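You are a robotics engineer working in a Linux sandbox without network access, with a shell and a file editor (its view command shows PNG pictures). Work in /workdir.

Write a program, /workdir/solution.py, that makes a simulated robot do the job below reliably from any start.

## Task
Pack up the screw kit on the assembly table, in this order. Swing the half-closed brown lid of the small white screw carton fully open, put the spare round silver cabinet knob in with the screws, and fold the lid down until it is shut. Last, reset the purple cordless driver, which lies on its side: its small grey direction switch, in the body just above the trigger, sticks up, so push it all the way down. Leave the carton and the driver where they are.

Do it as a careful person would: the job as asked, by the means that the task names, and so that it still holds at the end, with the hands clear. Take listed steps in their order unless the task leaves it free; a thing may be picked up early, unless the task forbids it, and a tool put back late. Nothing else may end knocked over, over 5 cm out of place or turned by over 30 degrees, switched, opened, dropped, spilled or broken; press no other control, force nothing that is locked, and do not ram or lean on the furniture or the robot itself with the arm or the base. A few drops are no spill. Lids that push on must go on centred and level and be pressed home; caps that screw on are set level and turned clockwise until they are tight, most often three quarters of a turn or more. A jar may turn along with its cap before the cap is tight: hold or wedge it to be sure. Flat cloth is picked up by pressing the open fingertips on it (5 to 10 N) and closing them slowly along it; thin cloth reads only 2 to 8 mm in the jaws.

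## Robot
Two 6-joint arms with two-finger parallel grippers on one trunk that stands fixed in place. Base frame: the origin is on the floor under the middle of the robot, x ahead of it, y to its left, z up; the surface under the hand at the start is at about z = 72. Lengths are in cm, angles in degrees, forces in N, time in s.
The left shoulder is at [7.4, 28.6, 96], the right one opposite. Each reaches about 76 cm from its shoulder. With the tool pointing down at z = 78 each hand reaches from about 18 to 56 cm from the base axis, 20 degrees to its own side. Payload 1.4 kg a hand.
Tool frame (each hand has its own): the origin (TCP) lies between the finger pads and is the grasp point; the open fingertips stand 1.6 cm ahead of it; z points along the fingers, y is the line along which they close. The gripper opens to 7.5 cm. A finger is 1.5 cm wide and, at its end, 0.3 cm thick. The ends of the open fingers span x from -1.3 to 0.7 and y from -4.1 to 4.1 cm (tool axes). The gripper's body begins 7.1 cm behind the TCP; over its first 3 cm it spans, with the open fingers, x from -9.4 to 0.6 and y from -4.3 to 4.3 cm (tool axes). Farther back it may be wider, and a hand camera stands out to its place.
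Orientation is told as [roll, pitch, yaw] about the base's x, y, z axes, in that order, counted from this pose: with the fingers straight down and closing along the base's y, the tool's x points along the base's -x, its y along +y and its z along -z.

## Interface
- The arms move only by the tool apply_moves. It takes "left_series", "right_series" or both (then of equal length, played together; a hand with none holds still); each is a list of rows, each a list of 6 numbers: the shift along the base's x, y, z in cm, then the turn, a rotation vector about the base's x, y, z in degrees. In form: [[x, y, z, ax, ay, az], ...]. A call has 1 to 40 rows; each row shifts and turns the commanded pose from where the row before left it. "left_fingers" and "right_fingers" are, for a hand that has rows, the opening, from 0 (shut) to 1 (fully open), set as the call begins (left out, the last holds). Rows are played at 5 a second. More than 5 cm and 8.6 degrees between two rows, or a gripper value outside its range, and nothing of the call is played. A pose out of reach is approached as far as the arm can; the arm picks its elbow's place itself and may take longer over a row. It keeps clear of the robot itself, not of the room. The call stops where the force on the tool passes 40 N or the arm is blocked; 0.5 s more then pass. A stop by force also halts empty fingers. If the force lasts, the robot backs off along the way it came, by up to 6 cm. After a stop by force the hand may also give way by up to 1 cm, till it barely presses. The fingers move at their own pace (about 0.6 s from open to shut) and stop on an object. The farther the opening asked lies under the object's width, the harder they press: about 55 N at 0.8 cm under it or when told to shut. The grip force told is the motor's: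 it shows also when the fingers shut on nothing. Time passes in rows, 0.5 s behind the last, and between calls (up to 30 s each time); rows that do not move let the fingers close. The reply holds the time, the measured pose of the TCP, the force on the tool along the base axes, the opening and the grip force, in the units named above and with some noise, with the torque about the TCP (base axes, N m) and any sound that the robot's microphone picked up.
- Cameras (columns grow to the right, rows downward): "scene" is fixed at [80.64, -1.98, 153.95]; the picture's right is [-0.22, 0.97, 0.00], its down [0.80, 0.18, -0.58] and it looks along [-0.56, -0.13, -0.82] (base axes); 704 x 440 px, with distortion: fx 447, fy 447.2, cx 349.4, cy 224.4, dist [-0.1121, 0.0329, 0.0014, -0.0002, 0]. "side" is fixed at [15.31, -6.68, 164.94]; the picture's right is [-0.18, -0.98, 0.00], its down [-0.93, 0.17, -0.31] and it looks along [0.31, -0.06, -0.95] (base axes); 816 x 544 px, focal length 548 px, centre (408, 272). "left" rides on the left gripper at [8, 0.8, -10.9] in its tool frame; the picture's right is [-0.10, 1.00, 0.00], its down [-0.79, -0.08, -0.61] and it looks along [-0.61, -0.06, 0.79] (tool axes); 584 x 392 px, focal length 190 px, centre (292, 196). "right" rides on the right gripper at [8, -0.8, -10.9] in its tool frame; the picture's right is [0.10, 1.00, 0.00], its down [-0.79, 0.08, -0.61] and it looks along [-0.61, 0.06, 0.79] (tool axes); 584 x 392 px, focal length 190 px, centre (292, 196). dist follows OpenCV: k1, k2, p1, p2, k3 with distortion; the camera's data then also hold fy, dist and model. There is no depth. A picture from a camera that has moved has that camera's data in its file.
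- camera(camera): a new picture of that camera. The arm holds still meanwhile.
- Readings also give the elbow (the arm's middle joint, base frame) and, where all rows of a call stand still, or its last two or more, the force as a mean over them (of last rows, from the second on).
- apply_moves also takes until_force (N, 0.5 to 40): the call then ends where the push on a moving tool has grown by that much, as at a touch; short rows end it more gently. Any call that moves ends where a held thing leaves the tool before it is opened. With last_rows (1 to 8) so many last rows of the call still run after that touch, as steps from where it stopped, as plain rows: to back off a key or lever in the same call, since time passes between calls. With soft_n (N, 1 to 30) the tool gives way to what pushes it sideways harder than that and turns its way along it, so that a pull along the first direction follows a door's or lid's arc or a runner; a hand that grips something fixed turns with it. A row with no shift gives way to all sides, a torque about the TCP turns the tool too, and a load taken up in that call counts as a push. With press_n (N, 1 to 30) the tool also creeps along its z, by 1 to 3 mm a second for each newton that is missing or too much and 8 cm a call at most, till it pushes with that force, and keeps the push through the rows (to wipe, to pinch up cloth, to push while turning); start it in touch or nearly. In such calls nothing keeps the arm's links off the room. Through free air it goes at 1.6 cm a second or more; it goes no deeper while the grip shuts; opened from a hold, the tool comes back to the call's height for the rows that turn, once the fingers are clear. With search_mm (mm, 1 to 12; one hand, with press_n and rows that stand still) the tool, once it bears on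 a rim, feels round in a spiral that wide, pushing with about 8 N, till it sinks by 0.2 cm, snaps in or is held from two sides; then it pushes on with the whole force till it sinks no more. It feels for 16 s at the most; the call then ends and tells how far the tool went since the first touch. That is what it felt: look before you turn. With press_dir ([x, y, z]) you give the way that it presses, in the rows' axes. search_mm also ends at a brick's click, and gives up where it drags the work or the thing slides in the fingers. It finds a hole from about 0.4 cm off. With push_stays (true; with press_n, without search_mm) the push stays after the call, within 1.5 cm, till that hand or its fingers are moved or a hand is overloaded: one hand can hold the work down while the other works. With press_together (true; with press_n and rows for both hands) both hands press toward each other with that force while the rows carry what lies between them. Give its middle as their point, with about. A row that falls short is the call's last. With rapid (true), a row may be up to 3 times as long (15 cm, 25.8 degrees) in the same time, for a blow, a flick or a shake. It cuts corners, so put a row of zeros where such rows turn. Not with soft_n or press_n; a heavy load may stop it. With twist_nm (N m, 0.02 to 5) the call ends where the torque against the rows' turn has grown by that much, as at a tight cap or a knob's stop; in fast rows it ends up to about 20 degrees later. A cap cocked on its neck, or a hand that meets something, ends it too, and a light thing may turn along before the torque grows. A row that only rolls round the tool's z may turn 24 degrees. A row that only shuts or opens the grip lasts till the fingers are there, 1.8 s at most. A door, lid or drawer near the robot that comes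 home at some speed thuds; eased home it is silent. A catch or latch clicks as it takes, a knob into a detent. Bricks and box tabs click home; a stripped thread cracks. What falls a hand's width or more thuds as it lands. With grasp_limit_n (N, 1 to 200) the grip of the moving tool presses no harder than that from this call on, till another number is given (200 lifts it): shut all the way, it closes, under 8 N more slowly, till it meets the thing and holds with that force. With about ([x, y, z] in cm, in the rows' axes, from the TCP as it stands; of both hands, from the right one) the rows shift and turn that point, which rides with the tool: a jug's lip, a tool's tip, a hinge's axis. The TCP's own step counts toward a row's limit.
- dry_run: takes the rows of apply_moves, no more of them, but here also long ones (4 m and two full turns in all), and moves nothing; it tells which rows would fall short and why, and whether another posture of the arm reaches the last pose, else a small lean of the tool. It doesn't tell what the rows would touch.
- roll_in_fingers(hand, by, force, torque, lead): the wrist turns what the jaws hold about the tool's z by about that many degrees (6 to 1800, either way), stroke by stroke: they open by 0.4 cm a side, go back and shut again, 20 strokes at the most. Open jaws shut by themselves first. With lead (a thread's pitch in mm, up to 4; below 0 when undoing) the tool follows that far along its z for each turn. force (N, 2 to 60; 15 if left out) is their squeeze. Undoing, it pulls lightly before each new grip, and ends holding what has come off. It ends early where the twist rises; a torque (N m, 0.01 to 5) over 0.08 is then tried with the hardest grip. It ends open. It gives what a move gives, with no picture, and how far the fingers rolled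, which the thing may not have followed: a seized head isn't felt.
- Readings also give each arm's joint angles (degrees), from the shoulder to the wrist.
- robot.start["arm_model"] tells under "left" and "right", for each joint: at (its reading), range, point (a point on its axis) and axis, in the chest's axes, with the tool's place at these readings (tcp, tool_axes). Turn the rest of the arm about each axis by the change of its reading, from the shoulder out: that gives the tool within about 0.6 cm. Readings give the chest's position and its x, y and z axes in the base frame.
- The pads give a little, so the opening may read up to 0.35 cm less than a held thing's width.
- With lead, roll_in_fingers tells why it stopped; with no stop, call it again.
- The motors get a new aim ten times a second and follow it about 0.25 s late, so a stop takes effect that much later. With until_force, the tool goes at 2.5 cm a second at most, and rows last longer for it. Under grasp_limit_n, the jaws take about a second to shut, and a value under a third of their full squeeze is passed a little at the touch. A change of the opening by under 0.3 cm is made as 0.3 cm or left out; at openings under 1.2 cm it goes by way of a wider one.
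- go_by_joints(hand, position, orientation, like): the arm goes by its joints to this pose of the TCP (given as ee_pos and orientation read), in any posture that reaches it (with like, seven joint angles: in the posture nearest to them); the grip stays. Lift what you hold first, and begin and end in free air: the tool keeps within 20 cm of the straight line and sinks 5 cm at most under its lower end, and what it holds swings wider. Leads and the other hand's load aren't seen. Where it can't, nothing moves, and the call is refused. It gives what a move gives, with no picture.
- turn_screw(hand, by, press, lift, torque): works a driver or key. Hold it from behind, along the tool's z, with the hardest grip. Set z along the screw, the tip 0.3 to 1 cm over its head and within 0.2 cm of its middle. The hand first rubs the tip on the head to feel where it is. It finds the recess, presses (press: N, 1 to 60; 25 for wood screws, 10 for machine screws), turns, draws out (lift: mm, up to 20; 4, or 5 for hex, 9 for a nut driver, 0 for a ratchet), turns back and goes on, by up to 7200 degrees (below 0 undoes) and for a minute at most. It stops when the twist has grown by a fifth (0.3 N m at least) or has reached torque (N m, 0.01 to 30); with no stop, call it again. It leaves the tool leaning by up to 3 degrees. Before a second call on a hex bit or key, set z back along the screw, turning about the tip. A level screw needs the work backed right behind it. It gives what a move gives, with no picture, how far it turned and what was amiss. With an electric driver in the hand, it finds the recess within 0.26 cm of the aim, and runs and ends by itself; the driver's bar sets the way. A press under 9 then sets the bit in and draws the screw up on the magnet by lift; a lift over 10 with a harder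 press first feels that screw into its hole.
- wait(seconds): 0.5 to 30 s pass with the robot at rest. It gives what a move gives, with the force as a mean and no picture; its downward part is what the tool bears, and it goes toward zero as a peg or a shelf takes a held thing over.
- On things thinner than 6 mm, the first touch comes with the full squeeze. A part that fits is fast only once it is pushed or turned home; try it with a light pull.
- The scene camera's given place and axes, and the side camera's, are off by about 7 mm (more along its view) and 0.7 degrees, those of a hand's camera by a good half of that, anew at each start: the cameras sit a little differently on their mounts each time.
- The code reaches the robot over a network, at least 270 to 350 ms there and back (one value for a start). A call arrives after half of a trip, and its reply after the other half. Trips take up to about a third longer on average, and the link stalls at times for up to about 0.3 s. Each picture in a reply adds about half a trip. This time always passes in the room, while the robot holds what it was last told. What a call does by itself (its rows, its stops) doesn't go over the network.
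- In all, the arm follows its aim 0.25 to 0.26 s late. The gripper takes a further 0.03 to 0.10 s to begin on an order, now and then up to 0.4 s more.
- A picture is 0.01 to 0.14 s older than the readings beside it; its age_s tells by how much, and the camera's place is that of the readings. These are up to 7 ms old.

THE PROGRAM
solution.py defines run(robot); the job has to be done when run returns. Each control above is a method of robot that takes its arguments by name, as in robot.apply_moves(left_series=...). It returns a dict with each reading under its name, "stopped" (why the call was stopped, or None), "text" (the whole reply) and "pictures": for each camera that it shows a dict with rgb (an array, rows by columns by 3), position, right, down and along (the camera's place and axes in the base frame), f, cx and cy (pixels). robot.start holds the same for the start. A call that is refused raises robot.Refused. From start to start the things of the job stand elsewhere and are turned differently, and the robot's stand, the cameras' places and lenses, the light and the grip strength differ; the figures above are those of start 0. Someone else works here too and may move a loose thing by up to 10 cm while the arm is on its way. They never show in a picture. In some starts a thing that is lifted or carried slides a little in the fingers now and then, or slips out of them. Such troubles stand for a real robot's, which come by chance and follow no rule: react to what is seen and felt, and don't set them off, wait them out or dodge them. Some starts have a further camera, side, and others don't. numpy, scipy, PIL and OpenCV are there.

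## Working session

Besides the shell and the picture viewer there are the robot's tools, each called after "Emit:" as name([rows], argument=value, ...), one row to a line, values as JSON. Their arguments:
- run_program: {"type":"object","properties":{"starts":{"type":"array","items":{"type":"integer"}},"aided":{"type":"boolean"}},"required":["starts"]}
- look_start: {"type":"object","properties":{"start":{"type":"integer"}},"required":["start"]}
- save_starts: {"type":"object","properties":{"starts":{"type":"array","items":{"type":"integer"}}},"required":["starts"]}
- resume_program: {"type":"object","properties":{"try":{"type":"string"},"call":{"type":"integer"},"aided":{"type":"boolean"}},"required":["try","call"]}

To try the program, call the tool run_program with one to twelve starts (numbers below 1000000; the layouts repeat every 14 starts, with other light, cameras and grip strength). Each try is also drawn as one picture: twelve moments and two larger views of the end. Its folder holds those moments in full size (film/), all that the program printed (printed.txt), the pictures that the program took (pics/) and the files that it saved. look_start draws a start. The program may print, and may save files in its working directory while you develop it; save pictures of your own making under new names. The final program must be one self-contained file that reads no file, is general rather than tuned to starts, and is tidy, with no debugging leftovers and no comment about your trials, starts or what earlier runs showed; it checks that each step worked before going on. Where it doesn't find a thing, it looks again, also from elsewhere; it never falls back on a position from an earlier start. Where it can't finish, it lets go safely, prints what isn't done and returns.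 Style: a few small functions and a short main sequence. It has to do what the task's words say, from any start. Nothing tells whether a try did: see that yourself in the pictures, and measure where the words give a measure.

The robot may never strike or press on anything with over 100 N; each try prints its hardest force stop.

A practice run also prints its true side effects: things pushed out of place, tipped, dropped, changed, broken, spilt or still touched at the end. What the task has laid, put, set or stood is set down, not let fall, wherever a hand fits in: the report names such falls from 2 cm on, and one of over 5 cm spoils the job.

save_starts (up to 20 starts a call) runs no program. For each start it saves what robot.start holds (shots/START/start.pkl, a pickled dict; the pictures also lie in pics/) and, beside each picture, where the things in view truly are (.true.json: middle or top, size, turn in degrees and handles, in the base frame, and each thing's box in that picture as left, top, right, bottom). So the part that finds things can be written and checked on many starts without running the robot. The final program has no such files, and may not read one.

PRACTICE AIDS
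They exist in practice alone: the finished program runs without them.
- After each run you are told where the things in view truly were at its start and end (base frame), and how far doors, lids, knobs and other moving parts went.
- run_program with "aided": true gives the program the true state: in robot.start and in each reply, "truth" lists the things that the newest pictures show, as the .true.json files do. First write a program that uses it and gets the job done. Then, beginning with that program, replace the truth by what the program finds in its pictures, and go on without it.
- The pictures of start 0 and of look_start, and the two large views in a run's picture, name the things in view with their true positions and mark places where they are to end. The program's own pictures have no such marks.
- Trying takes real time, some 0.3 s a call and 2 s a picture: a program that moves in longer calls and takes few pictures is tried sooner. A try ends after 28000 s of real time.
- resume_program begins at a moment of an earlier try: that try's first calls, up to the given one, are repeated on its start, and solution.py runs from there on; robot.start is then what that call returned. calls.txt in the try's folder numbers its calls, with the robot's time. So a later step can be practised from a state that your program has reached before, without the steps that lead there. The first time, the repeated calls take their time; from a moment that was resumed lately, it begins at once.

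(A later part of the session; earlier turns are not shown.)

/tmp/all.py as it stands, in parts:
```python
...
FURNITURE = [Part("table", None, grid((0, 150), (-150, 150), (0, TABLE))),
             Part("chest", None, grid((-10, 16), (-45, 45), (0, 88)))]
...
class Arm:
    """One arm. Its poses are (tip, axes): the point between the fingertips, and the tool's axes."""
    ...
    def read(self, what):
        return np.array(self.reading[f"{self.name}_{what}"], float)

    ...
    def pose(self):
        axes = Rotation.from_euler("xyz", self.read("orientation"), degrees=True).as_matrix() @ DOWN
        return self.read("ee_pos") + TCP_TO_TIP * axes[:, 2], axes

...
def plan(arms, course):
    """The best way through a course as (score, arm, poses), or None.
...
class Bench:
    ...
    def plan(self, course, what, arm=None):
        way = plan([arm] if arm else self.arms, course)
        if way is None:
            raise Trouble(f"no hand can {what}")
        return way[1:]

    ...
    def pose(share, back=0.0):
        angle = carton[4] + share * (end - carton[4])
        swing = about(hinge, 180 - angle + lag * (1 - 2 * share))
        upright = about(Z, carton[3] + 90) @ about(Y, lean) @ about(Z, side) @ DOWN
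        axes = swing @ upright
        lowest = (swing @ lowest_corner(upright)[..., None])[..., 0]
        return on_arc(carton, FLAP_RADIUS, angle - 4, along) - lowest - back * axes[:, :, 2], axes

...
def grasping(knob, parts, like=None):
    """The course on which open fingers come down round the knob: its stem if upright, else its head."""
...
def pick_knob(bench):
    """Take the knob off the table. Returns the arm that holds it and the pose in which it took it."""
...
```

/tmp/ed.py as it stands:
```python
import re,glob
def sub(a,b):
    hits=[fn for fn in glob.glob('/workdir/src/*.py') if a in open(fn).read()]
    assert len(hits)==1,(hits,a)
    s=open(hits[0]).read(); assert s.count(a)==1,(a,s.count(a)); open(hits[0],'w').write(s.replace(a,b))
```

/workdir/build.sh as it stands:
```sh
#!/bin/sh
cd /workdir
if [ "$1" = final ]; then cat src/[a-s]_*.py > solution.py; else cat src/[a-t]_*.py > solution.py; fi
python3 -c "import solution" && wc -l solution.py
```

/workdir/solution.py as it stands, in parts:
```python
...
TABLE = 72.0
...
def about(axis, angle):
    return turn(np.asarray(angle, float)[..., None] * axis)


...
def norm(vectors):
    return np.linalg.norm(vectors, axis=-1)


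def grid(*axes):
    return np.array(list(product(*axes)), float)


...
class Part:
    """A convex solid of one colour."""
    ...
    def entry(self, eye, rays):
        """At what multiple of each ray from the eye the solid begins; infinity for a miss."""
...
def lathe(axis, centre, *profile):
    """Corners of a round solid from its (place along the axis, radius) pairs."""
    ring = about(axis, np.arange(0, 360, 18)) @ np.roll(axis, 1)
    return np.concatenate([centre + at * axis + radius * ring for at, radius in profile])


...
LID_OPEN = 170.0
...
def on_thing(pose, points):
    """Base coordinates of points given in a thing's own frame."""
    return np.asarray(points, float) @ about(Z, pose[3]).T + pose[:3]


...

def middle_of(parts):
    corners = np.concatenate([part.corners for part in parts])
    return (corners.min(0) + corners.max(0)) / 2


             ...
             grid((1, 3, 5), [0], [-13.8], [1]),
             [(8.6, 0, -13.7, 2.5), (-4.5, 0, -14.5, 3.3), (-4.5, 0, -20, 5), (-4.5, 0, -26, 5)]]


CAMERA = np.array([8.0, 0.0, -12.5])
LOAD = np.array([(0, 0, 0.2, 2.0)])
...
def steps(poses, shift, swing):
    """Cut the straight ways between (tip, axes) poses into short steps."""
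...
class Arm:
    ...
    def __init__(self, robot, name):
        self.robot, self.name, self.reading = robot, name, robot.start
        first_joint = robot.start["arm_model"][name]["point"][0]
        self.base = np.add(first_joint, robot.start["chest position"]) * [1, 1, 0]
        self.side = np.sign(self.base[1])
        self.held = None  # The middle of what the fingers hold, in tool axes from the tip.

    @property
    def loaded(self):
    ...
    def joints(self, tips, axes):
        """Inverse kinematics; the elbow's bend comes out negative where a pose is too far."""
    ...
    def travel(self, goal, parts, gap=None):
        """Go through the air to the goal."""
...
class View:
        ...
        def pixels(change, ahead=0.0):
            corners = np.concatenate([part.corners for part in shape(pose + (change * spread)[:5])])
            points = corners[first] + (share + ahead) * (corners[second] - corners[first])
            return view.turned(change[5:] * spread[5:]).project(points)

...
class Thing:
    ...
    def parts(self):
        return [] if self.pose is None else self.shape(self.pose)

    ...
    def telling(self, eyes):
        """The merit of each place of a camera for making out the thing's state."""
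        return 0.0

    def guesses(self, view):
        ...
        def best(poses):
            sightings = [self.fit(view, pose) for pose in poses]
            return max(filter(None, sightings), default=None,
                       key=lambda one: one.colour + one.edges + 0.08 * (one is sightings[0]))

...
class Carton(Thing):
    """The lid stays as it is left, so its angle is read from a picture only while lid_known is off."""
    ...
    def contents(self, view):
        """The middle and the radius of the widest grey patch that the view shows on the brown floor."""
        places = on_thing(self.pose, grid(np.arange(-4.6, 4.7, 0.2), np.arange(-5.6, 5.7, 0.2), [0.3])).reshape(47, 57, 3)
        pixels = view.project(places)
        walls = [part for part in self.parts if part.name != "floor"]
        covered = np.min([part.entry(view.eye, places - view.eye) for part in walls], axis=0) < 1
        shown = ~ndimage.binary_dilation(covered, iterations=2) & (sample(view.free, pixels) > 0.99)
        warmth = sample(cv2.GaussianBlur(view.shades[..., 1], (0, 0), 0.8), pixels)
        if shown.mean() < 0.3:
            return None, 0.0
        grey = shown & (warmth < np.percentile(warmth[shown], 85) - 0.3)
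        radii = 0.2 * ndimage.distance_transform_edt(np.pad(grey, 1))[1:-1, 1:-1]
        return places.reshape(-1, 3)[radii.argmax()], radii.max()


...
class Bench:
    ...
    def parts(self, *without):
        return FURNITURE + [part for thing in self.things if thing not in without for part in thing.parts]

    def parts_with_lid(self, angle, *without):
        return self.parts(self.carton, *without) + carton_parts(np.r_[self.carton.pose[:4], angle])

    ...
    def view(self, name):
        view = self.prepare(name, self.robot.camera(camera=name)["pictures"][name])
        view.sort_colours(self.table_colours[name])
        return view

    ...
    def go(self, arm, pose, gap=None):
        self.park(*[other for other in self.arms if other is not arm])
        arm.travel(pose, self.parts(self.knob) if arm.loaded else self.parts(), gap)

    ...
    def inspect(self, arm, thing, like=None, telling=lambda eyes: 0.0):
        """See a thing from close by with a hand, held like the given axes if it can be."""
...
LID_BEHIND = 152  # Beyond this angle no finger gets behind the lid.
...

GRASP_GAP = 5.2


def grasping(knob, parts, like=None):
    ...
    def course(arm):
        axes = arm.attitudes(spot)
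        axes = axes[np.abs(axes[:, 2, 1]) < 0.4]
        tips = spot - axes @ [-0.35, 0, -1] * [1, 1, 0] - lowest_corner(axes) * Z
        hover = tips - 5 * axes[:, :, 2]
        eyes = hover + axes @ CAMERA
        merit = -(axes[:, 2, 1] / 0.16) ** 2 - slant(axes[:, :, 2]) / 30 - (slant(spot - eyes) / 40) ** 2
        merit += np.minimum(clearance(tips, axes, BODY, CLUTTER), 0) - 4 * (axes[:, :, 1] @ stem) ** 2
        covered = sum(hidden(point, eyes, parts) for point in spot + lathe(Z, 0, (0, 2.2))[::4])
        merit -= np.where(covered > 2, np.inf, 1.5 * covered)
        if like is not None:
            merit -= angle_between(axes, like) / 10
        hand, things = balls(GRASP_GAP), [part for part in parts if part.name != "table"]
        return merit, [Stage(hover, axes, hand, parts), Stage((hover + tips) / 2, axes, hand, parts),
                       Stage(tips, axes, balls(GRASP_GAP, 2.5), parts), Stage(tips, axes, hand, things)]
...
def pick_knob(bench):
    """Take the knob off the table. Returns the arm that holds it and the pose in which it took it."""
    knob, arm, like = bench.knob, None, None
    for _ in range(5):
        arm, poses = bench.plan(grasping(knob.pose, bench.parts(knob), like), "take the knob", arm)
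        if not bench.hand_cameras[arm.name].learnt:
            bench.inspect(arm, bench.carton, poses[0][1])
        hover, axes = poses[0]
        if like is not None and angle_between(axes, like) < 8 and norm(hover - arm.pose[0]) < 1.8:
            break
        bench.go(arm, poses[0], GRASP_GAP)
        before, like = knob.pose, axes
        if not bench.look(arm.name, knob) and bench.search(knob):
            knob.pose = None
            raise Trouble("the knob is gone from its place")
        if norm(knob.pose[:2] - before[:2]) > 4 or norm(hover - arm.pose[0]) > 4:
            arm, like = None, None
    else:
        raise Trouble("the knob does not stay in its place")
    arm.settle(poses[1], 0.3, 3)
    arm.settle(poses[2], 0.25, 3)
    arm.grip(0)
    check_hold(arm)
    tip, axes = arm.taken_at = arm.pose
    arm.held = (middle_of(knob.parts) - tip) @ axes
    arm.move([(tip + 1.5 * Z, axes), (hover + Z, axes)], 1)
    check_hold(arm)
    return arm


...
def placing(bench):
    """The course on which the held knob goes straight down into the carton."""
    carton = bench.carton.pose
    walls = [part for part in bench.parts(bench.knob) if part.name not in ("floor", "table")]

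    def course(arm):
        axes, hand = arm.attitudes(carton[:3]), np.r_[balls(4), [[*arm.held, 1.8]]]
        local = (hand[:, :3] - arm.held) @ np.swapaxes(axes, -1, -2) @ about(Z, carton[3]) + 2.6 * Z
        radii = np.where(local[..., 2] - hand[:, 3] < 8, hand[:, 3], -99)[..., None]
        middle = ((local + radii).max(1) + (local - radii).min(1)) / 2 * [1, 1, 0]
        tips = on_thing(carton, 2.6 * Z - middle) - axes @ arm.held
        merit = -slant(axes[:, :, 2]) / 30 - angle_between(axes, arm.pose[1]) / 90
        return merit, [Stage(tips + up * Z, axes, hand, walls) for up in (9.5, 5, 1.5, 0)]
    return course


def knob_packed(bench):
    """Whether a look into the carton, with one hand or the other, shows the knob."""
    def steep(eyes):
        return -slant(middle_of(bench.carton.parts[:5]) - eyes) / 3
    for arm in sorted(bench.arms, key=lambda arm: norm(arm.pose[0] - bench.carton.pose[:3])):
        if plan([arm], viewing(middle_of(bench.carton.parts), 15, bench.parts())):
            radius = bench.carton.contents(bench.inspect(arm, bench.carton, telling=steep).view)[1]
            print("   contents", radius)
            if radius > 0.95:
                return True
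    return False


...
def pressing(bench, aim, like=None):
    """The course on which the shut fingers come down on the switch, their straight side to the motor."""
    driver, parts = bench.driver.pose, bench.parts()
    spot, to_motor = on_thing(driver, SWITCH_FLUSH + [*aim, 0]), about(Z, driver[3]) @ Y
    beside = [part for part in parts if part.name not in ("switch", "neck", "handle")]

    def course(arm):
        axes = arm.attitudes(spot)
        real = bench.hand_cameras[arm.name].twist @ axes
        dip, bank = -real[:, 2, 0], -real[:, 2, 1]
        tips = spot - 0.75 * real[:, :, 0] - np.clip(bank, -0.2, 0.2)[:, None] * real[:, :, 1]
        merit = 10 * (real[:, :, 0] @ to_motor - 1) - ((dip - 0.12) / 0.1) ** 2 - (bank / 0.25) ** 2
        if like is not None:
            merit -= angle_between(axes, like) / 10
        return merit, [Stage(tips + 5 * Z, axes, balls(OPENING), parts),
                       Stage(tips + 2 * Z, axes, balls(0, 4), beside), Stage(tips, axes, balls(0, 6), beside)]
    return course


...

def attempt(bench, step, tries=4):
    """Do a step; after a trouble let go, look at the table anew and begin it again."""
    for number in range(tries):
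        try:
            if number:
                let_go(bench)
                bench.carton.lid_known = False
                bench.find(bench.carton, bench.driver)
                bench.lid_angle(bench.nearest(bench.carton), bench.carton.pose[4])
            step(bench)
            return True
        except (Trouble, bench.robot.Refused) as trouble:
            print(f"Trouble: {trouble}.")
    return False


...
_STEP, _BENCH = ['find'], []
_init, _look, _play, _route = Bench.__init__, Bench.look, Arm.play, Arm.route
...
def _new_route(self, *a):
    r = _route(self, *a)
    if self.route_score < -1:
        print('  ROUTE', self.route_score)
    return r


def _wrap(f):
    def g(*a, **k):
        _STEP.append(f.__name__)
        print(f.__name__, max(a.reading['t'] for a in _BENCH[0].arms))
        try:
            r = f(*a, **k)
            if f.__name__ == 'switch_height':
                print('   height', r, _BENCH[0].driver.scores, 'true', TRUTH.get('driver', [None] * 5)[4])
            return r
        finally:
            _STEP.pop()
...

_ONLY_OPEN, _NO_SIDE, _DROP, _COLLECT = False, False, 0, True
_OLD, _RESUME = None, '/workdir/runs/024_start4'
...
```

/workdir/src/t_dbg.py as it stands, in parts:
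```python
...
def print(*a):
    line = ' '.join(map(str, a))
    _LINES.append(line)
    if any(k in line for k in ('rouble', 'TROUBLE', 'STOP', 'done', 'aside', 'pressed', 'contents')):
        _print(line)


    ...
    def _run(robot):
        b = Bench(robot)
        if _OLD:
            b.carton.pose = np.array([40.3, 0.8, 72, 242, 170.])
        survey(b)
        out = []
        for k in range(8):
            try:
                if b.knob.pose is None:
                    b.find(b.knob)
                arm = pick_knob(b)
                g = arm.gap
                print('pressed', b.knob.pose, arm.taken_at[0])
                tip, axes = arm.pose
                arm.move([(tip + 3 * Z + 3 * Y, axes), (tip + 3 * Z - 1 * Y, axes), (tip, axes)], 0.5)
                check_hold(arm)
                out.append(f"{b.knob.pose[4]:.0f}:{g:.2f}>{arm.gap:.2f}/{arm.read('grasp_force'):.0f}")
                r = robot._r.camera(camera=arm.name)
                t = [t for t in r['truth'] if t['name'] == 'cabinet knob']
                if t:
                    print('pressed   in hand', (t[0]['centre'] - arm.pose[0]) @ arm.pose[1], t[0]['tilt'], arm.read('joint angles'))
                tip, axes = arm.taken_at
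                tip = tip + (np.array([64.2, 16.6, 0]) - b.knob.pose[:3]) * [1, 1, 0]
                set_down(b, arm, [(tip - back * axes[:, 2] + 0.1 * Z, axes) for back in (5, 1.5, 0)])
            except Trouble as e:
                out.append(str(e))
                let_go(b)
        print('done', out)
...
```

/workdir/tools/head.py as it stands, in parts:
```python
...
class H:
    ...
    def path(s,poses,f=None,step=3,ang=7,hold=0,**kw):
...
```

Emit:
run_program(starts=[4,3], aided=true)

```text
start 4: the program ran to its end; ended at 422 s after 163 calls; force stops 5, the hardest at 63 N; side effects: none; picture: runs/028_start4/film.png
truly, at the start (base frame, cm): carton lid middle [40.6, 1.4, 83.1], turned to 39.8 degrees (shut 0.0, open 170.0); cabinet knob middle [48.4, 13.1, 73.3], turned -68.0 degrees; open screw carton middle [40.2, 0.7, 75.7], turned 61.0 degrees; cordless driver direction switch middle [62.2, -16.0, 75.5], slid to 0.8 (shut 0.0, open 0.8); carcass screw middle [35.8, 1.6, 72.8], turned 68.0 degrees; carcass screw middle [38.0, 1.0, 72.8], turned 63.0 degrees; carcass screw middle [40.7, 2.0, 72.8], turned 59.0 degrees; carcass screw middle [41.6, -1.1, 72.8], turned 67.0 degrees; carcass screw middle [44.5, -0.6, 72.8], turned 68.0 degrees; battery pack middle [59.0, -29.7, 75.7], turned -18.0 degrees; cordless driver middle [63.5, -19.2, 75.2], turned -18.0 degrees; cordless driver trigger middle [64.4, -18.3, 75.1], slid to -0.0 (shut 0.0, open 0.8)
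truly, at the end (base frame, cm): carton lid middle [40.6, 1.4, 83.1], turned to 39.8 degrees (shut 0.0, open 170.0); cabinet knob middle [45.7, 14.4, 73.3], turned -76.0 degrees; open screw carton middle [40.2, 0.7, 75.7], turned 61.0 degrees; cordless driver direction switch middle [62.2, -16.0, 75.5], slid to 0.8 (shut 0.0, open 0.8)
truly, parts that move: carton lid turns from 0 (shut) to 170 (open) degrees: 39.8 at the start, 39.8 to 39.8 on the way, 39.8 at the end; cordless driver direction switch slides from 0 (shut) to 8 (open) mm: 8 at the start, 8 to 8 on the way, 8 at the end; cordless driver trigger slides from 0 (shut) to 8 (open) mm: -0 at the start, -0 to -0 on the way, -0 at the end; cordless driver chuck turns from 0 (shut) to 360 (open) degrees: -0 at the start, -0 to -0 on the way, -0 at the end
['left hand out of reach, approached as far as the arm can: row 1 (row 1: joint 4 at its end (1 is at the shoulder); short by 1.6 cm and 0.0 degrees)']
pressed [42.8  15.18 71.92 -1.54  0.  ] [42.51 15.48 73.36]
pressed   in hand [-0.56 -0.16 -0.03] 2 [23.1 44.1  0.  82.6 53.3 90.4 -8.7]
  STOP left stopped in row 17 (left hand): the force on the tool passed its limit at 40 N (the readings are from after the stop); the commanded pose is now the measured one | []
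  STOP left None | ['left hand out of reach, approached as far as the arm can: row 1 (row 1: joint 4 at its end (1 is at the shoulder); short by 1.5 cm and 0.0 degrees)']
pressed [43.75 14.66 71.92  3.86  0.  ] [43.34 14.88 73.25]
pressed   in hand [-0.63 -0.12 -0.17] 2 [22.6 46.8  0.  77.7 55.5 90.2  0.2]
  STOP left stopped in row 17 (left hand): the force on the tool passed its limit at 44 N (the readings are from after the stop); the commanded pose is now the measured one | []
  STOP left None | ['left hand out of reach, approached as far as the arm can: row 1 (row 1: joint 4 at its end (1 is at the shoulder); short by 1.4 cm and 0.0 degrees)']
pressed [44.56 14.32 72.01 -3.97  0.  ] [44.11 14.32 73.28]
pressed   in hand [-0.46 -0.19 -0.13] 1 [19.7 47.6  0.  75.5 56.6 90.2 27.8]
  STOP left stopped in row 17 (left hand): the arm was blocked; the commanded pose is now the measured one | []
  STOP left None | ['left hand out of reach, approached as far as the arm can: row 1 (row 1: joint 4 at its end (1 is at the shoulder); short by 1.5 cm and 0.0 degrees)']
pressed [44.67 14.4  71.93 -4.15  0.  ] [44.22 14.51 73.29]
pressed   in hand [-0.54 -0.2  -0.08] 1 [20.5 48.8  0.  74.1 57.3 90.2 18.8]
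  STOP left stopped in row 16 (left hand): the force on the tool passed its limit at 40 N (the readings are from after the stop); the commanded pose is now the measured one | []
  STOP left None | ['left hand out of reach, approached as far as the arm can: row 1 (row 1: joint 4 at its end (1 is at the shoulder); short by 1.5 cm and 0.0 degrees)']
done ['0:1.65>1.65/38', 'the left hand was held up on its way', '0:1.65>1.65/38', 'the left hand was held up on its way', '0:1.65>1.65/38', 'the left hand was held up on its way', '0:1.65>1.65/37', 'the left hand was held up on its way', '0:1.62>1.62/36', 'the left hand was held up on its way', '0:1.65>1.65/37', 'the left hand was held up on its way', '0:1.65>1.65/38', 'the left hand was held up on its way', '0:1.62>1.62/38', 'the left hand was held up on its way']

start 3: the program ran to its end; ended at 465 s after 165 calls; force stops 0; side effects: none; picture: runs/028_start3/film.png
truly, at the start (base frame, cm): carton lid middle [43.0, -12.1, 83.1], turned to 39.8 degrees (shut 0.0, open 170.0); cabinet knob middle [60.2, 17.1, 73.3], turned -13.0 degrees; open screw carton middle [42.9, -12.9, 75.7], turned 83.0 degrees; cordless driver direction switch middle [62.2, -16.0, 75.5], slid to 0.8 (shut 0.0, open 0.8); carcass screw middle [38.5, -13.7, 72.8], turned 89.0 degrees; carcass screw middle [40.8, -13.5, 72.8], turned 85.0 degrees; carcass screw middle [42.9, -11.5, 72.8], turned 81.0 degrees; carcass screw middle [44.9, -14.1, 72.8], turned 88.0 degrees; carcass screw middle [47.4, -12.5, 72.8], turned 90.0 degrees; battery pack middle [59.0, -29.7, 75.7], turned -18.0 degrees; cordless driver middle [63.5, -19.2, 75.2], turned -18.0 degrees; cordless driver trigger middle [64.4, -18.3, 75.1],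 slid to -0.0 (shut 0.0, open 0.8)
truly, at the end (base frame, cm): carton lid middle [43.0, -12.1, 83.1], turned to 39.8 degrees (shut 0.0, open 170.0); cabinet knob middle [61.1, 17.6, 73.3], turned -17.0 degrees; open screw carton middle [42.9, -12.9, 75.7], turned 83.0 degrees; cordless driver direction switch middle [62.2, -16.0, 75.5], slid to 0.8 (shut 0.0, open 0.8)
truly, parts that move: carton lid turns from 0 (shut) to 170 (open) degrees: 39.8 at the start, 39.8 to 39.8 on the way, 39.8 at the end; cordless driver direction switch slides from 0 (shut) to 8 (open) mm: 8 at the start, 8 to 8 on the way, 8 at the end; cordless driver trigger slides from 0 (shut) to 8 (open) mm: -0 at the start, -0 to -0 on the way, -0 at the end; battery release button turns from 0 (shut) to 10 (open) degrees: -0 at the start, -0 to -0 on the way, -0 at the end; cordless driver chuck turns from 0 (shut) to 360 (open) degrees: -0 at the start, -0 to -0 on the way, -0 at the end
ort by 2.1 cm and 3.0 degrees)"]
pressed [60.76 17.65 72.16  0.04 -0.  ] [61.33 18.21 73.79]
pressed   in hand [-0.84  0.02  0.12] 2 [  25.    67.6    0.    46.4   61.5  111.5 -106.8]
  STOP left None | ["left hand out of reach, approached as far as the arm can: row 10 (row 10: the arm can't take that pose from this posture; short by 2.0 cm and 3.0 degrees)"]
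  STOP left None | ['left hand out of reach, approached as far as the arm can: row 4 (row 4: joint 4 at its end (1 is at the shoulder); short by 0.8 cm and 0.0 degrees)']
pressed [60.99 17.42 72.11  0.25 -0.  ] [61.59 18.15 73.76]
pressed   in hand [-1.11  0.01  0.02] 3 [  25.3   69.     0.    43.7   62.8  111.9 -106.9]
  STOP left None | ["left hand out of reach, approached as far as the arm can: row 11 (row 11: the arm can't take that pose from this posture; short by 2.8 cm and 4.0 degrees)"]
  STOP left None | ["left hand out of reach, approached as far as the arm can: row 3 (row 3: the arm can't take that pose from this posture; short by 1.5 cm and 0.0 degrees)"]
pressed [60.94 16.97 71.77  0.23  0.  ] [61.17 16.29 73.51]
pressed   in hand [-0.84  0.11 -0.17] 0 [  1.5  68.5   0.   44.4  61.7  68.4 107.5]
  STOP left None | ["left hand out of reach, approached as far as the arm can: row 10 (row 10: the arm can't take that pose from this posture; short by 1.8 cm and 3.0 degrees)"]
  STOP left None | ['left hand out of reach, approached as far as the arm can: row 4 (row 4: joint 4 at its end (1 is at the shoulder); short by 0.8 cm and 0.0 degrees)']
pressed [61.17 17.25 71.75  0.35  0.  ] [61.48 16.41 73.37]
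pressed   in hand [-0.8   0.11 -0.33] 0 [  1.2  68.3   0.   44.4  61.5  68.3 107.6]
  STOP left None | ["left hand out of reach, approached as far as the arm can: row 10 (row 10: the arm can't take that pose from this posture; short by 1.4 cm and 2.0 degrees)"]
  STOP left None | ['left hand out of reach, approached as far as the arm can: row 4 (row 4: joint 4 at its end (1 is at the shoulder); short by 1.5 cm and 0.0 degrees)']
done ['-0:1.64>1.60/33', 'the left hand was held up on its way', '-0:1.64>1.64/35', 'the left hand was held up on its way', '-0:1.64>1.64/34', 'the left hand was held up on its way', '-0:1.64>1.64/35', 'the left hand was held up on its way', '-0:1.64>1.64/34', 'the left hand was held up on its way', '-0:1.64>1.64/34', 'the left hand was held up on its way', '0:1.60>1.60/33', 'the left hand was held up on its way', '0:1.60>1.60/34', 'the left hand was held up on its way']
```

```bash
cd /workdir && python3 - <<'E'
s=open('src/t_dbg.py').read()
s=s.replace('''                arm = pick_knob(b)
                g = arm.gap
                print('pressed', b.knob.pose, arm.taken_at[0])
''','''                keep = Arm.attitudes
                if k == 0:
                    A = b.plan(grasping(np.array([64.2, 16.6, 72, 0, 0]), FURNITURE), '')[1][0][1]
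                    Arm.attitudes = lambda self, p: A[None] if p[2] < 74 else keep(self, p)
                arm = pick_knob(b)
                Arm.attitudes = keep
                g = arm.gap
''')
s=s.replace("print('pressed   in hand', ","print('pressed', b.knob.pose[:3], ")
open('src/t_dbg.py','w').write(s)
E
./build.sh
```

```text
1500 solution.py
```

Emit:
run_program(starts=[3,2], aided=true)

```text
start 3: the program ran to its end; ended at 313 s after 138 calls; force stops 0; side effects: none; picture: runs/029_start3/film.png
truly, at the start (base frame, cm): carton lid middle [43.0, -12.1, 83.1], turned to 39.8 degrees (shut 0.0, open 170.0); cabinet knob middle [60.2, 17.1, 73.3], turned -13.0 degrees; open screw carton middle [42.9, -12.9, 75.7], turned 83.0 degrees; cordless driver direction switch middle [62.2, -16.0, 75.5], slid to 0.8 (shut 0.0, open 0.8); carcass screw middle [38.5, -13.7, 72.8], turned 89.0 degrees; carcass screw middle [40.8, -13.5, 72.8], turned 85.0 degrees; carcass screw middle [42.9, -11.5, 72.8], turned 81.0 degrees; carcass screw middle [44.9, -14.1, 72.8], turned 88.0 degrees; carcass screw middle [47.4, -12.5, 72.8], turned 90.0 degrees; battery pack middle [59.0, -29.7, 75.7], turned -18.0 degrees; cordless driver middle [63.5, -19.2, 75.2], turned -18.0 degrees; cordless driver trigger middle [64.4, -18.3, 75.1], slid to -0.0 (shut 0.0, open 0.8)
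truly, at the end (base frame, cm): carton lid middle [43.0, -12.1, 83.1], turned to 39.8 degrees (shut 0.0, open 170.0); cabinet knob middle [64.4, 16.5, 73.3], turned -16.0 degrees; open screw carton middle [42.9, -12.9, 75.7], turned 83.0 degrees; cordless driver direction switch middle [62.2, -16.0, 75.5], slid to 0.8 (shut 0.0, open 0.8); driver bit middle [72.5, 12.5, 72.3], turned 138.0 degrees; tape measure middle [75.9, 21.1, 73.7], turned 130.0 degrees; carcass screw middle [47.4, -12.5, 72.8], turned 90.0 degrees; cordless driver middle [63.5, -19.2, 75.2], turned -18.0 degrees; carcass screw middle [42.9, -11.5, 72.8], turned 81.0 degrees; cordless driver trigger middle [64.4, -18.3, 75.1], slid to -0.0 (shut 0.0, open 0.8); cordless driver chuck middle [74.5, -16.5, 74.9], turned to -0.0 degrees (shut 0.0, open 360.0); carcass screw middle [44.9, -14.1, 72.8], turned 88.0 degrees; carcass screw middle [40.8, -13.5, 72.8], turned 85.0 degrees; carcass screw middle [38.5, -13.7, 72.8], turned 89.0 degrees
truly, parts that move: carton lid turns from 0 (shut) to 170 (open) degrees: 39.8 at the start, 39.8 to 39.8 on the way, 39.8 at the end; cordless driver direction switch slides from 0 (shut) to 8 (open) mm: 8 at the start, 8 to 8 on the way, 8 at the end; cordless driver trigger slides from 0 (shut) to 8 (open) mm: -0 at the start, -0 to -0 on the way, -0 at the end; battery release button turns from 0 (shut) to 10 (open) degrees: -0 at the start, -0 to -0 on the way, -0 at the end; cordless driver chuck turns from 0 (shut) to 360 (open) degrees: -0 at the start, -0 to -0 on the way, -0 at the end
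pressed [60.18 17.   72.11] [-1.15 -0.28  0.22] 2 [  26.8   54.7    0.    74.1   36.   113.9 -105.7]
pressed [64.49 16.56 72.14] [-0.88 -0.03  0.18] 5 [  25.    65.6    0.    52.8   45.9  112.9 -107.6]
pressed [64.78 16.59 71.8 ] [-0.72  0.26 -0.15] 4 [  1.2  66.4   0.   51.8  46.4  67.  108.1]
pressed [64.63 16.45 71.82] [-0.64  0.33 -0.16] 2 [  1.2  66.4   0.   51.4  46.8  66.6 107.9]
pressed [64.26 16.46 71.88] [-0.88  0.4  -0.02] 2 [  1.5  64.9   0.   54.6  45.2  66.8 108.1]
pressed [64.62 16.6  72.11] [-0.99 -0.06  0.15] 4 [  25.    65.8    0.    52.3   46.1  112.7 -107.5]
pressed [64.6  16.49 72.19] [-1.16 -0.2   0.2 ] 1 [  25.1   66.     0.    50.9   47.5  112.9 -107.4]
pressed [64.5  16.7  71.78] [-0.5   0.21 -0.14] 5 [  1.   65.6   0.   53.7  45.4  66.9 108.1]
done ['-0:1.62>1.62/35', '-0:1.64>1.64/35', '-0:1.64>1.64/35', '-0:1.64>1.64/35', '-0:1.62>1.62/35', '-0:1.64>1.64/34', '-0:1.64>1.64/34', '-0:1.64>1.64/34']

start 2: the program ran to its end; ended at 292 s after 134 calls; force stops 0; side effects: none; picture: runs/029_start2/film.png
truly, at the start (base frame, cm): carton lid middle [39.0, 1.0, 83.1], turned to 39.8 degrees (shut 0.0, open 170.0); cabinet knob middle [60.0, 14.6, 73.3], turned 123.0 degrees; open screw carton middle [38.8, 1.8, 75.7], turned -76.0 degrees; cordless driver direction switch middle [62.2, -16.0, 75.5], slid to 0.8 (shut 0.0, open 0.8); carcass screw middle [36.5, 2.2, 72.8], turned -71.0 degrees; carcass screw middle [40.6, 3.1, 72.8], turned -74.0 degrees; carcass screw middle [42.6, 4.1, 72.8], turned -70.0 degrees; carcass screw middle [39.3, 0.5, 72.8], turned -78.0 degrees; battery pack middle [59.0, -29.8, 75.7], turned -18.0 degrees; cordless driver middle [63.4, -19.2, 75.2], turned -18.0 degrees
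truly, at the end (base frame, cm): carton lid middle [39.0, 1.0, 83.1], turned to 39.8 degrees (shut 0.0, open 170.0); cabinet knob middle [64.2, 16.3, 73.3], turned 121.0 degrees; open screw carton middle [38.8, 1.8, 75.7], turned -76.0 degrees; cordless driver direction switch middle [62.2, -16.0, 75.5], slid to 0.8 (shut 0.0, open 0.8); driver bit middle [72.5, 12.5, 72.3], turned 138.0 degrees; tape measure middle [75.9, 21.1, 73.7], turned 130.0 degrees; carcass screw middle [39.3, 0.5, 72.8], turned -78.0 degrees; cordless driver middle [63.4, -19.2, 75.2], turned -18.0 degrees; cordless driver trigger middle [64.4, -18.4, 75.1], slid to -0.0 (shut 0.0, open 0.8); cordless driver chuck middle [74.5, -16.5, 74.9], turned to -0.0 degrees (shut 0.0, open 360.0)
truly, parts that move: carton lid turns from 0 (shut) to 170 (open) degrees: 39.8 at the start, 39.8 to 39.8 on the way, 39.8 at the end; cordless driver direction switch slides from 0 (shut) to 8 (open) mm: 8 at the start, 8 to 8 on the way, 8 at the end; cordless driver trigger slides from 0 (shut) to 8 (open) mm: -0 at the start, -0 to -0 on the way, -0 at the end; cordless driver chuck turns from 0 (shut) to 360 (open) degrees: -0 at the start, -0 to -0 on the way, -0 at the end
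pressed [60.19 14.66 72.  ] [-0.53  0.22  0.12] 8 [  3.7  54.1   0.   75.7  33.9  67.4 110.7]
pressed [64.4  16.67 71.83] [-0.92 -0.07 -0.2 ] 4 [  25.    65.5    0.    53.4   45.7  113.  -107.5]
pressed [64.53 16.47 71.79] [-1.21 -0.07 -0.35] 2 [  25.2   65.6    0.    53.1   45.8  112.7 -107.8]
pressed [64.42 16.49 71.76] [-1.   -0.02 -0.3 ] 4 [  25.2   66.     0.    52.8   46.2  113.  -107.5]
pressed [64.61 16.61 72.  ] [-0.52  0.21  0.17] 8 [  1.3  65.2   0.   53.7  45.5  67.  108.3]
pressed [64.88 16.53 71.76] [-1.07 -0.08 -0.28] 2 [  24.9   66.8    0.    51.    46.4  112.8 -107.7]
pressed [64.38 16.26 71.76] [-0.9   0.12 -0.35] 7 [  25.4   66.     0.    52.8   45.9  113.1 -107.5]
pressed [64.45 16.64 71.81] [-1.1   0.04 -0.46] 6 [  25.1   65.6    0.    53.2   45.9  113.  -107.4]
done ['0:1.65>1.65/35', '0:1.65>1.65/38', '0:1.65>1.65/39', '0:1.65>1.65/37', '0:1.65>1.65/38', '0:1.61>1.61/38', '0:1.61>1.61/37', '0:1.68>1.65/38']
```

```bash
cd /workdir && awk 'length>116 {print FILENAME":"FNR": "$0}' src/[a-s]_*.py; grep -n "self.last\|self.scores\|route_score\|print(" src/[a-s]_*.py; python3 -m pyflakes solution.py 2>&1 | head
```

```text
src/c_arm.py:209:             if len(steps([kept[-1], after], 3, 7)) > 1 or np.abs(self.joints(*after) - self.joints(*kept[-1])).max() > 7:
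src/d_see.py:24:         self.axes = Rotation.from_matrix(np.transpose([picture[key] for key in ("right", "down", "along")])).as_matrix()
src/d_see.py:140:         ring = offset + cv2.convexHull(np.float32(pixels[offset:offset + len(part.corners)]), returnPoints=False)[:, 0]
src/d_see.py:143:         places = np.interp(np.arange(spacing / 2, min(lengths[-1], 2000), spacing), lengths, np.arange(len(lengths)))
src/f_things.py:99:         places = on_thing(self.pose, grid(np.arange(-4.6, 4.7, 0.2), np.arange(-5.6, 5.7, 0.2), [0.3])).reshape(47, 57, 3)
src/f_things.py:138:             side, top = (Part("switch", None, lathe(Z, foot, (low, 0.44), (height + 0.01, 0.44))) for low in (0, height))
src/g_bench.py:133:             course = viewing(middle_of(thing.parts), distance, self.parts(self.knob) if arm.loaded else self.parts(), like, telling)
src/h_steps.py:20:         merit = -(norm(axes[:, :2, 2] - 0.3 * pushing[:2]) / 0.4) ** 2 + np.minimum(axes[:, :, 0] @ pushing + 0.3, 0) * 3
src/h_steps.py:153:     ways = [plan(bench.arms, grasping(bench.knob.pose, bench.parts_with_lid(angle, bench.knob))) for angle in (LID_OPEN, 45)]
src/h_steps.py:214:     parts = [part for part in bench.parts(bench.knob) + bench.parts_with_lid(LID_OPEN, bench.knob) if part.name != "table"]
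src/h_steps.py:221:         merit = 6 * bare + np.minimum(room, 7) / 2 - norm(spots - tip) / 10 - np.maximum(norm(spots - arm.base - TABLE * Z) - 55, 0) / 4
src/h_steps.py:327:         print("   pressed", (arm.pose[0] - flush[0]) @ about(Z, bench.driver.pose[3]), arm.read("ft_force").round(0))
src/c_arm.py:201:        self.route_score = best[0]
src/f_things.py:57:        self.last = (shown, colour, edges)
src/f_things.py:143:        self.scores = np.array(scores)
src/h_steps.py:259:            print("   contents", radius)
src/h_steps.py:327:        print("   pressed", (arm.pose[0] - flush[0]) @ about(Z, bench.driver.pose[3]), arm.read("ft_force").round(0))
src/h_steps.py:366:            print(f"Trouble: {trouble}.")
src/h_steps.py:379:    print("Not done: " + ", ".join(to_do) + "." if to_do else "All done.")
python3.13: No module named pyflakes
```

```bash
cd /workdir && python3 - <<'E'
import sys; sys.path.insert(0,'/tmp')
from ed import *
sub('''            if len(steps([kept[-1], after], 3, 7)) > 1 or np.abs(self.joints(*after) - self.joints(*kept[-1])).max() > 7:
''','''            swing = np.abs(self.joints(*after) - self.joints(*kept[-1])).max()
            if swing > 7 or len(steps([kept[-1], after], 3, 7)) > 1:
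''')
sub('        self.route_score = best[0]\n','')
sub('''        self.held = None  # The middle of what the fingers hold, in tool axes from the tip.
''','''        self.held = None  # The middle of what the fingers hold, in tool axes from the tip.
        self.taken_at = None  # The pose in which they took it.
''')
sub('''        self.axes = Rotation.from_matrix(np.transpose([picture[key] for key in ("right", "down", "along")])).as_matrix()
''','''        axes = np.transpose([picture["right"], picture["down"], picture["along"]])
        self.axes = Rotation.from_matrix(axes).as_matrix()
''')
sub('''        ring = offset + cv2.convexHull(np.float32(pixels[offset:offset + len(part.corners)]), returnPoints=False)[:, 0]
''','''        own = np.float32(pixels[offset:offset + len(part.corners)])
        ring = offset + cv2.convexHull(own, returnPoints=False)[:, 0]
''')
sub('''        places = np.interp(np.arange(spacing / 2, min(lengths[-1], 2000), spacing), lengths, np.arange(len(lengths)))
''','''        marks = np.arange(spacing / 2, min(lengths[-1], 2000), spacing)
        places = np.interp(marks, lengths, np.arange(len(lengths)))
''')
sub('''        """The middle and the radius of the widest grey patch that the view shows on the brown floor."""
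        places = on_thing(self.pose, grid(np.arange(-4.6, 4.7, 0.2), np.arange(-5.6, 5.7, 0.2), [0.3])).reshape(47, 57, 3)
''','''        """The radius of the widest grey patch that the view shows on the brown floor."""
        floor = grid(np.linspace(-4.6, 4.6, 47), np.linspace(-5.6, 5.6, 57), [0.3])
        places = on_thing(self.pose, floor).reshape(47, 57, 3)
''')
sub('            return None, 0.0\n','            return 0.0\n')
sub('''        radii = 0.2 * ndimage.distance_transform_edt(np.pad(grey, 1))[1:-1, 1:-1]
        return places.reshape(-1, 3)[radii.argmax()], radii.max()
''','''        return 0.2 * ndimage.distance_transform_edt(np.pad(grey, 1)).max()
''')
sub('''            side, top = (Part("switch", None, lathe(Z, foot, (low, 0.44), (height + 0.01, 0.44))) for low in (0, height))
            side, top = (np.isfinite(part.entry(view.eye, plane - view.eye)) for part in (side, top))
''','''            pegs = [Part("switch", None, lathe(Z, foot, (low, 0.44), (height + 0.01, 0.44))) for low in (0, height)]
            side, top = (np.isfinite(peg.entry(view.eye, plane - view.eye)) for peg in pegs)
''')
sub('        self.scores = np.array(scores)\n','')
sub('        self.last = (shown, colour, edges)\n','')
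sub('''    def parts_with_lid(self''','''    def obstacles(self, arm):
        return self.parts(self.knob) if arm.loaded else self.parts()

    def parts_with_lid(self''')
sub('arm.travel(pose, self.parts(self.knob) if arm.loaded else self.parts(), gap)','arm.travel(pose, self.obstacles(arm), gap)')
sub('distance, self.parts(self.knob) if arm.loaded else self.parts(), like, telling)','distance, self.obstacles(arm), like, telling)')
sub('''        merit = -(norm(axes[:, :2, 2] - 0.3 * pushing[:2]) / 0.4) ** 2 + np.minimum(axes[:, :, 0] @ pushing + 0.3, 0) * 3
''','''        merit = -(norm(axes[:, :2, 2] - 0.3 * pushing[:2]) / 0.4) ** 2
        merit += 3 * np.minimum(axes[:, :, 0] @ pushing + 0.3, 0)
''')
sub('''    ways = [plan(bench.arms, grasping(bench.knob.pose, bench.parts_with_lid(angle, bench.knob))) for angle in (LID_OPEN, 45)]
    lid_open, half_shut = [way[0] if way else -99 for way in ways]
    return lid_open < half_shut - (8 if bench.carton.pose[4] > LID_BEHIND else 3.5)
''','''    def ease(angle):
        way = plan(bench.arms, grasping(bench.knob.pose, bench.parts_with_lid(angle, bench.knob)))
        return way[0] if way else -99
    return ease(LID_OPEN) < ease(45) - (8 if bench.carton.pose[4] > LID_BEHIND else 3.5)
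''')
sub('''    parts = [part for part in bench.parts(bench.knob) + bench.parts_with_lid(LID_OPEN, bench.knob) if part.name != "table"]
''','''    parts = except_for(bench.parts(bench.knob) + bench.parts_with_lid(LID_OPEN, bench.knob), "table")
''')
sub('''        merit = 6 * bare + np.minimum(room, 7) / 2 - norm(spots - tip) / 10 - np.maximum(norm(spots - arm.base - TABLE * Z) - 55, 0) / 4
''','''        merit = 6 * bare + np.minimum(room, 7) / 2 - norm(spots - tip) / 10
        merit -= np.maximum(norm(spots - arm.base - TABLE * Z) - 55, 0) / 4
''')
sub('''def middle_of(parts):''','''def except_for(parts, *names):
    return [part for part in parts if part.name not in names]


def middle_of(parts):''')
sub('[part for part in self.parts if part.name != "floor"]','except_for(self.parts, "floor")')
sub('[part for part in parts if part.name != "table"]','except_for(parts, "table")')
sub('[part for part in bench.parts(bench.knob) if part.name not in ("floor", "table")]','except_for(bench.parts(bench.knob), "floor", "table")')
sub('[part for part in parts if part.name not in ("switch", "neck", "handle")]','except_for(parts, "switch", "neck", "handle")')
sub('''        print("   pressed", (arm.pose[0] - flush[0]) @ about(Z, bench.driver.pose[3]), arm.read("ft_force").round(0))
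''','')
sub('''            radius = bench.carton.contents(bench.inspect(arm, bench.carton, telling=steep).view)[1]
            print("   contents", radius)
            if radius > 0.95:
                return True
''','''            view = bench.inspect(arm, bench.carton, telling=steep).view
            if bench.carton.contents(view) > WIDER_THAN_SCREWS:
                return True
''')
sub('GRASP_GAP = 5.2\n','GRASP_GAP = 5.2\nWIDER_THAN_SCREWS = 0.95\n')
sub('def attempt(bench, step, tries=4):','def attempt(bench, step, tries=8):')
sub('except (Trouble, bench.robot.Refused) as trouble:','except Exception as trouble:  # Whatever goes wrong, the hands still have to let go and clear.')
sub('''"""Take the knob off the table. Returns the arm that holds it and the pose in which it took it."""''','''"""Take the knob off the table. Returns the arm that holds it."""''')
sub('''             [(8.6, 0, -13.7, 2.5), (-4.5, 0, -14.5, 3.3), (-4.5, 0, -20, 5), (-4.5, 0, -26, 5)]]


CAMERA''','''             [(8.6, 0, -13.7, 2.5), (-4.5, 0, -14.5, 3.3), (-4.5, 0, -20, 5), (-4.5, 0, -26, 5)]]
CAMERA''')
# debug hooks
sub('''    r = _route(self, *a)
    if self.route_score < -1:
        print('  ROUTE', self.route_score)
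    return r
''','''    return _route(self, *a)


_contents, _bear = Carton.contents, Arm.bear_down


def _new_contents(self, view):
    r = _contents(self, view)
    print(f'   contents {r:.2f}')
    return r


def _new_bear(self, goal, force):
    _bear(self, goal, force)
    print('   pressed', (self.pose[0] - goal[0]) @ about(Z, -18), self.read('ft_force').round(0))


Carton.contents, Arm.bear_down = _new_contents, _new_bear
''')
sub("print('   height', r, _BENCH[0].driver.scores, 'true'","print('   height', r, 'true'")
sub("= False, False, 0, True","= False, False, 0, False")
E
./build.sh final && awk 'length>116' solution.py && cp solution.py final_v1.py && ./build.sh
```

```text
1315 solution.py
1523 solution.py
```

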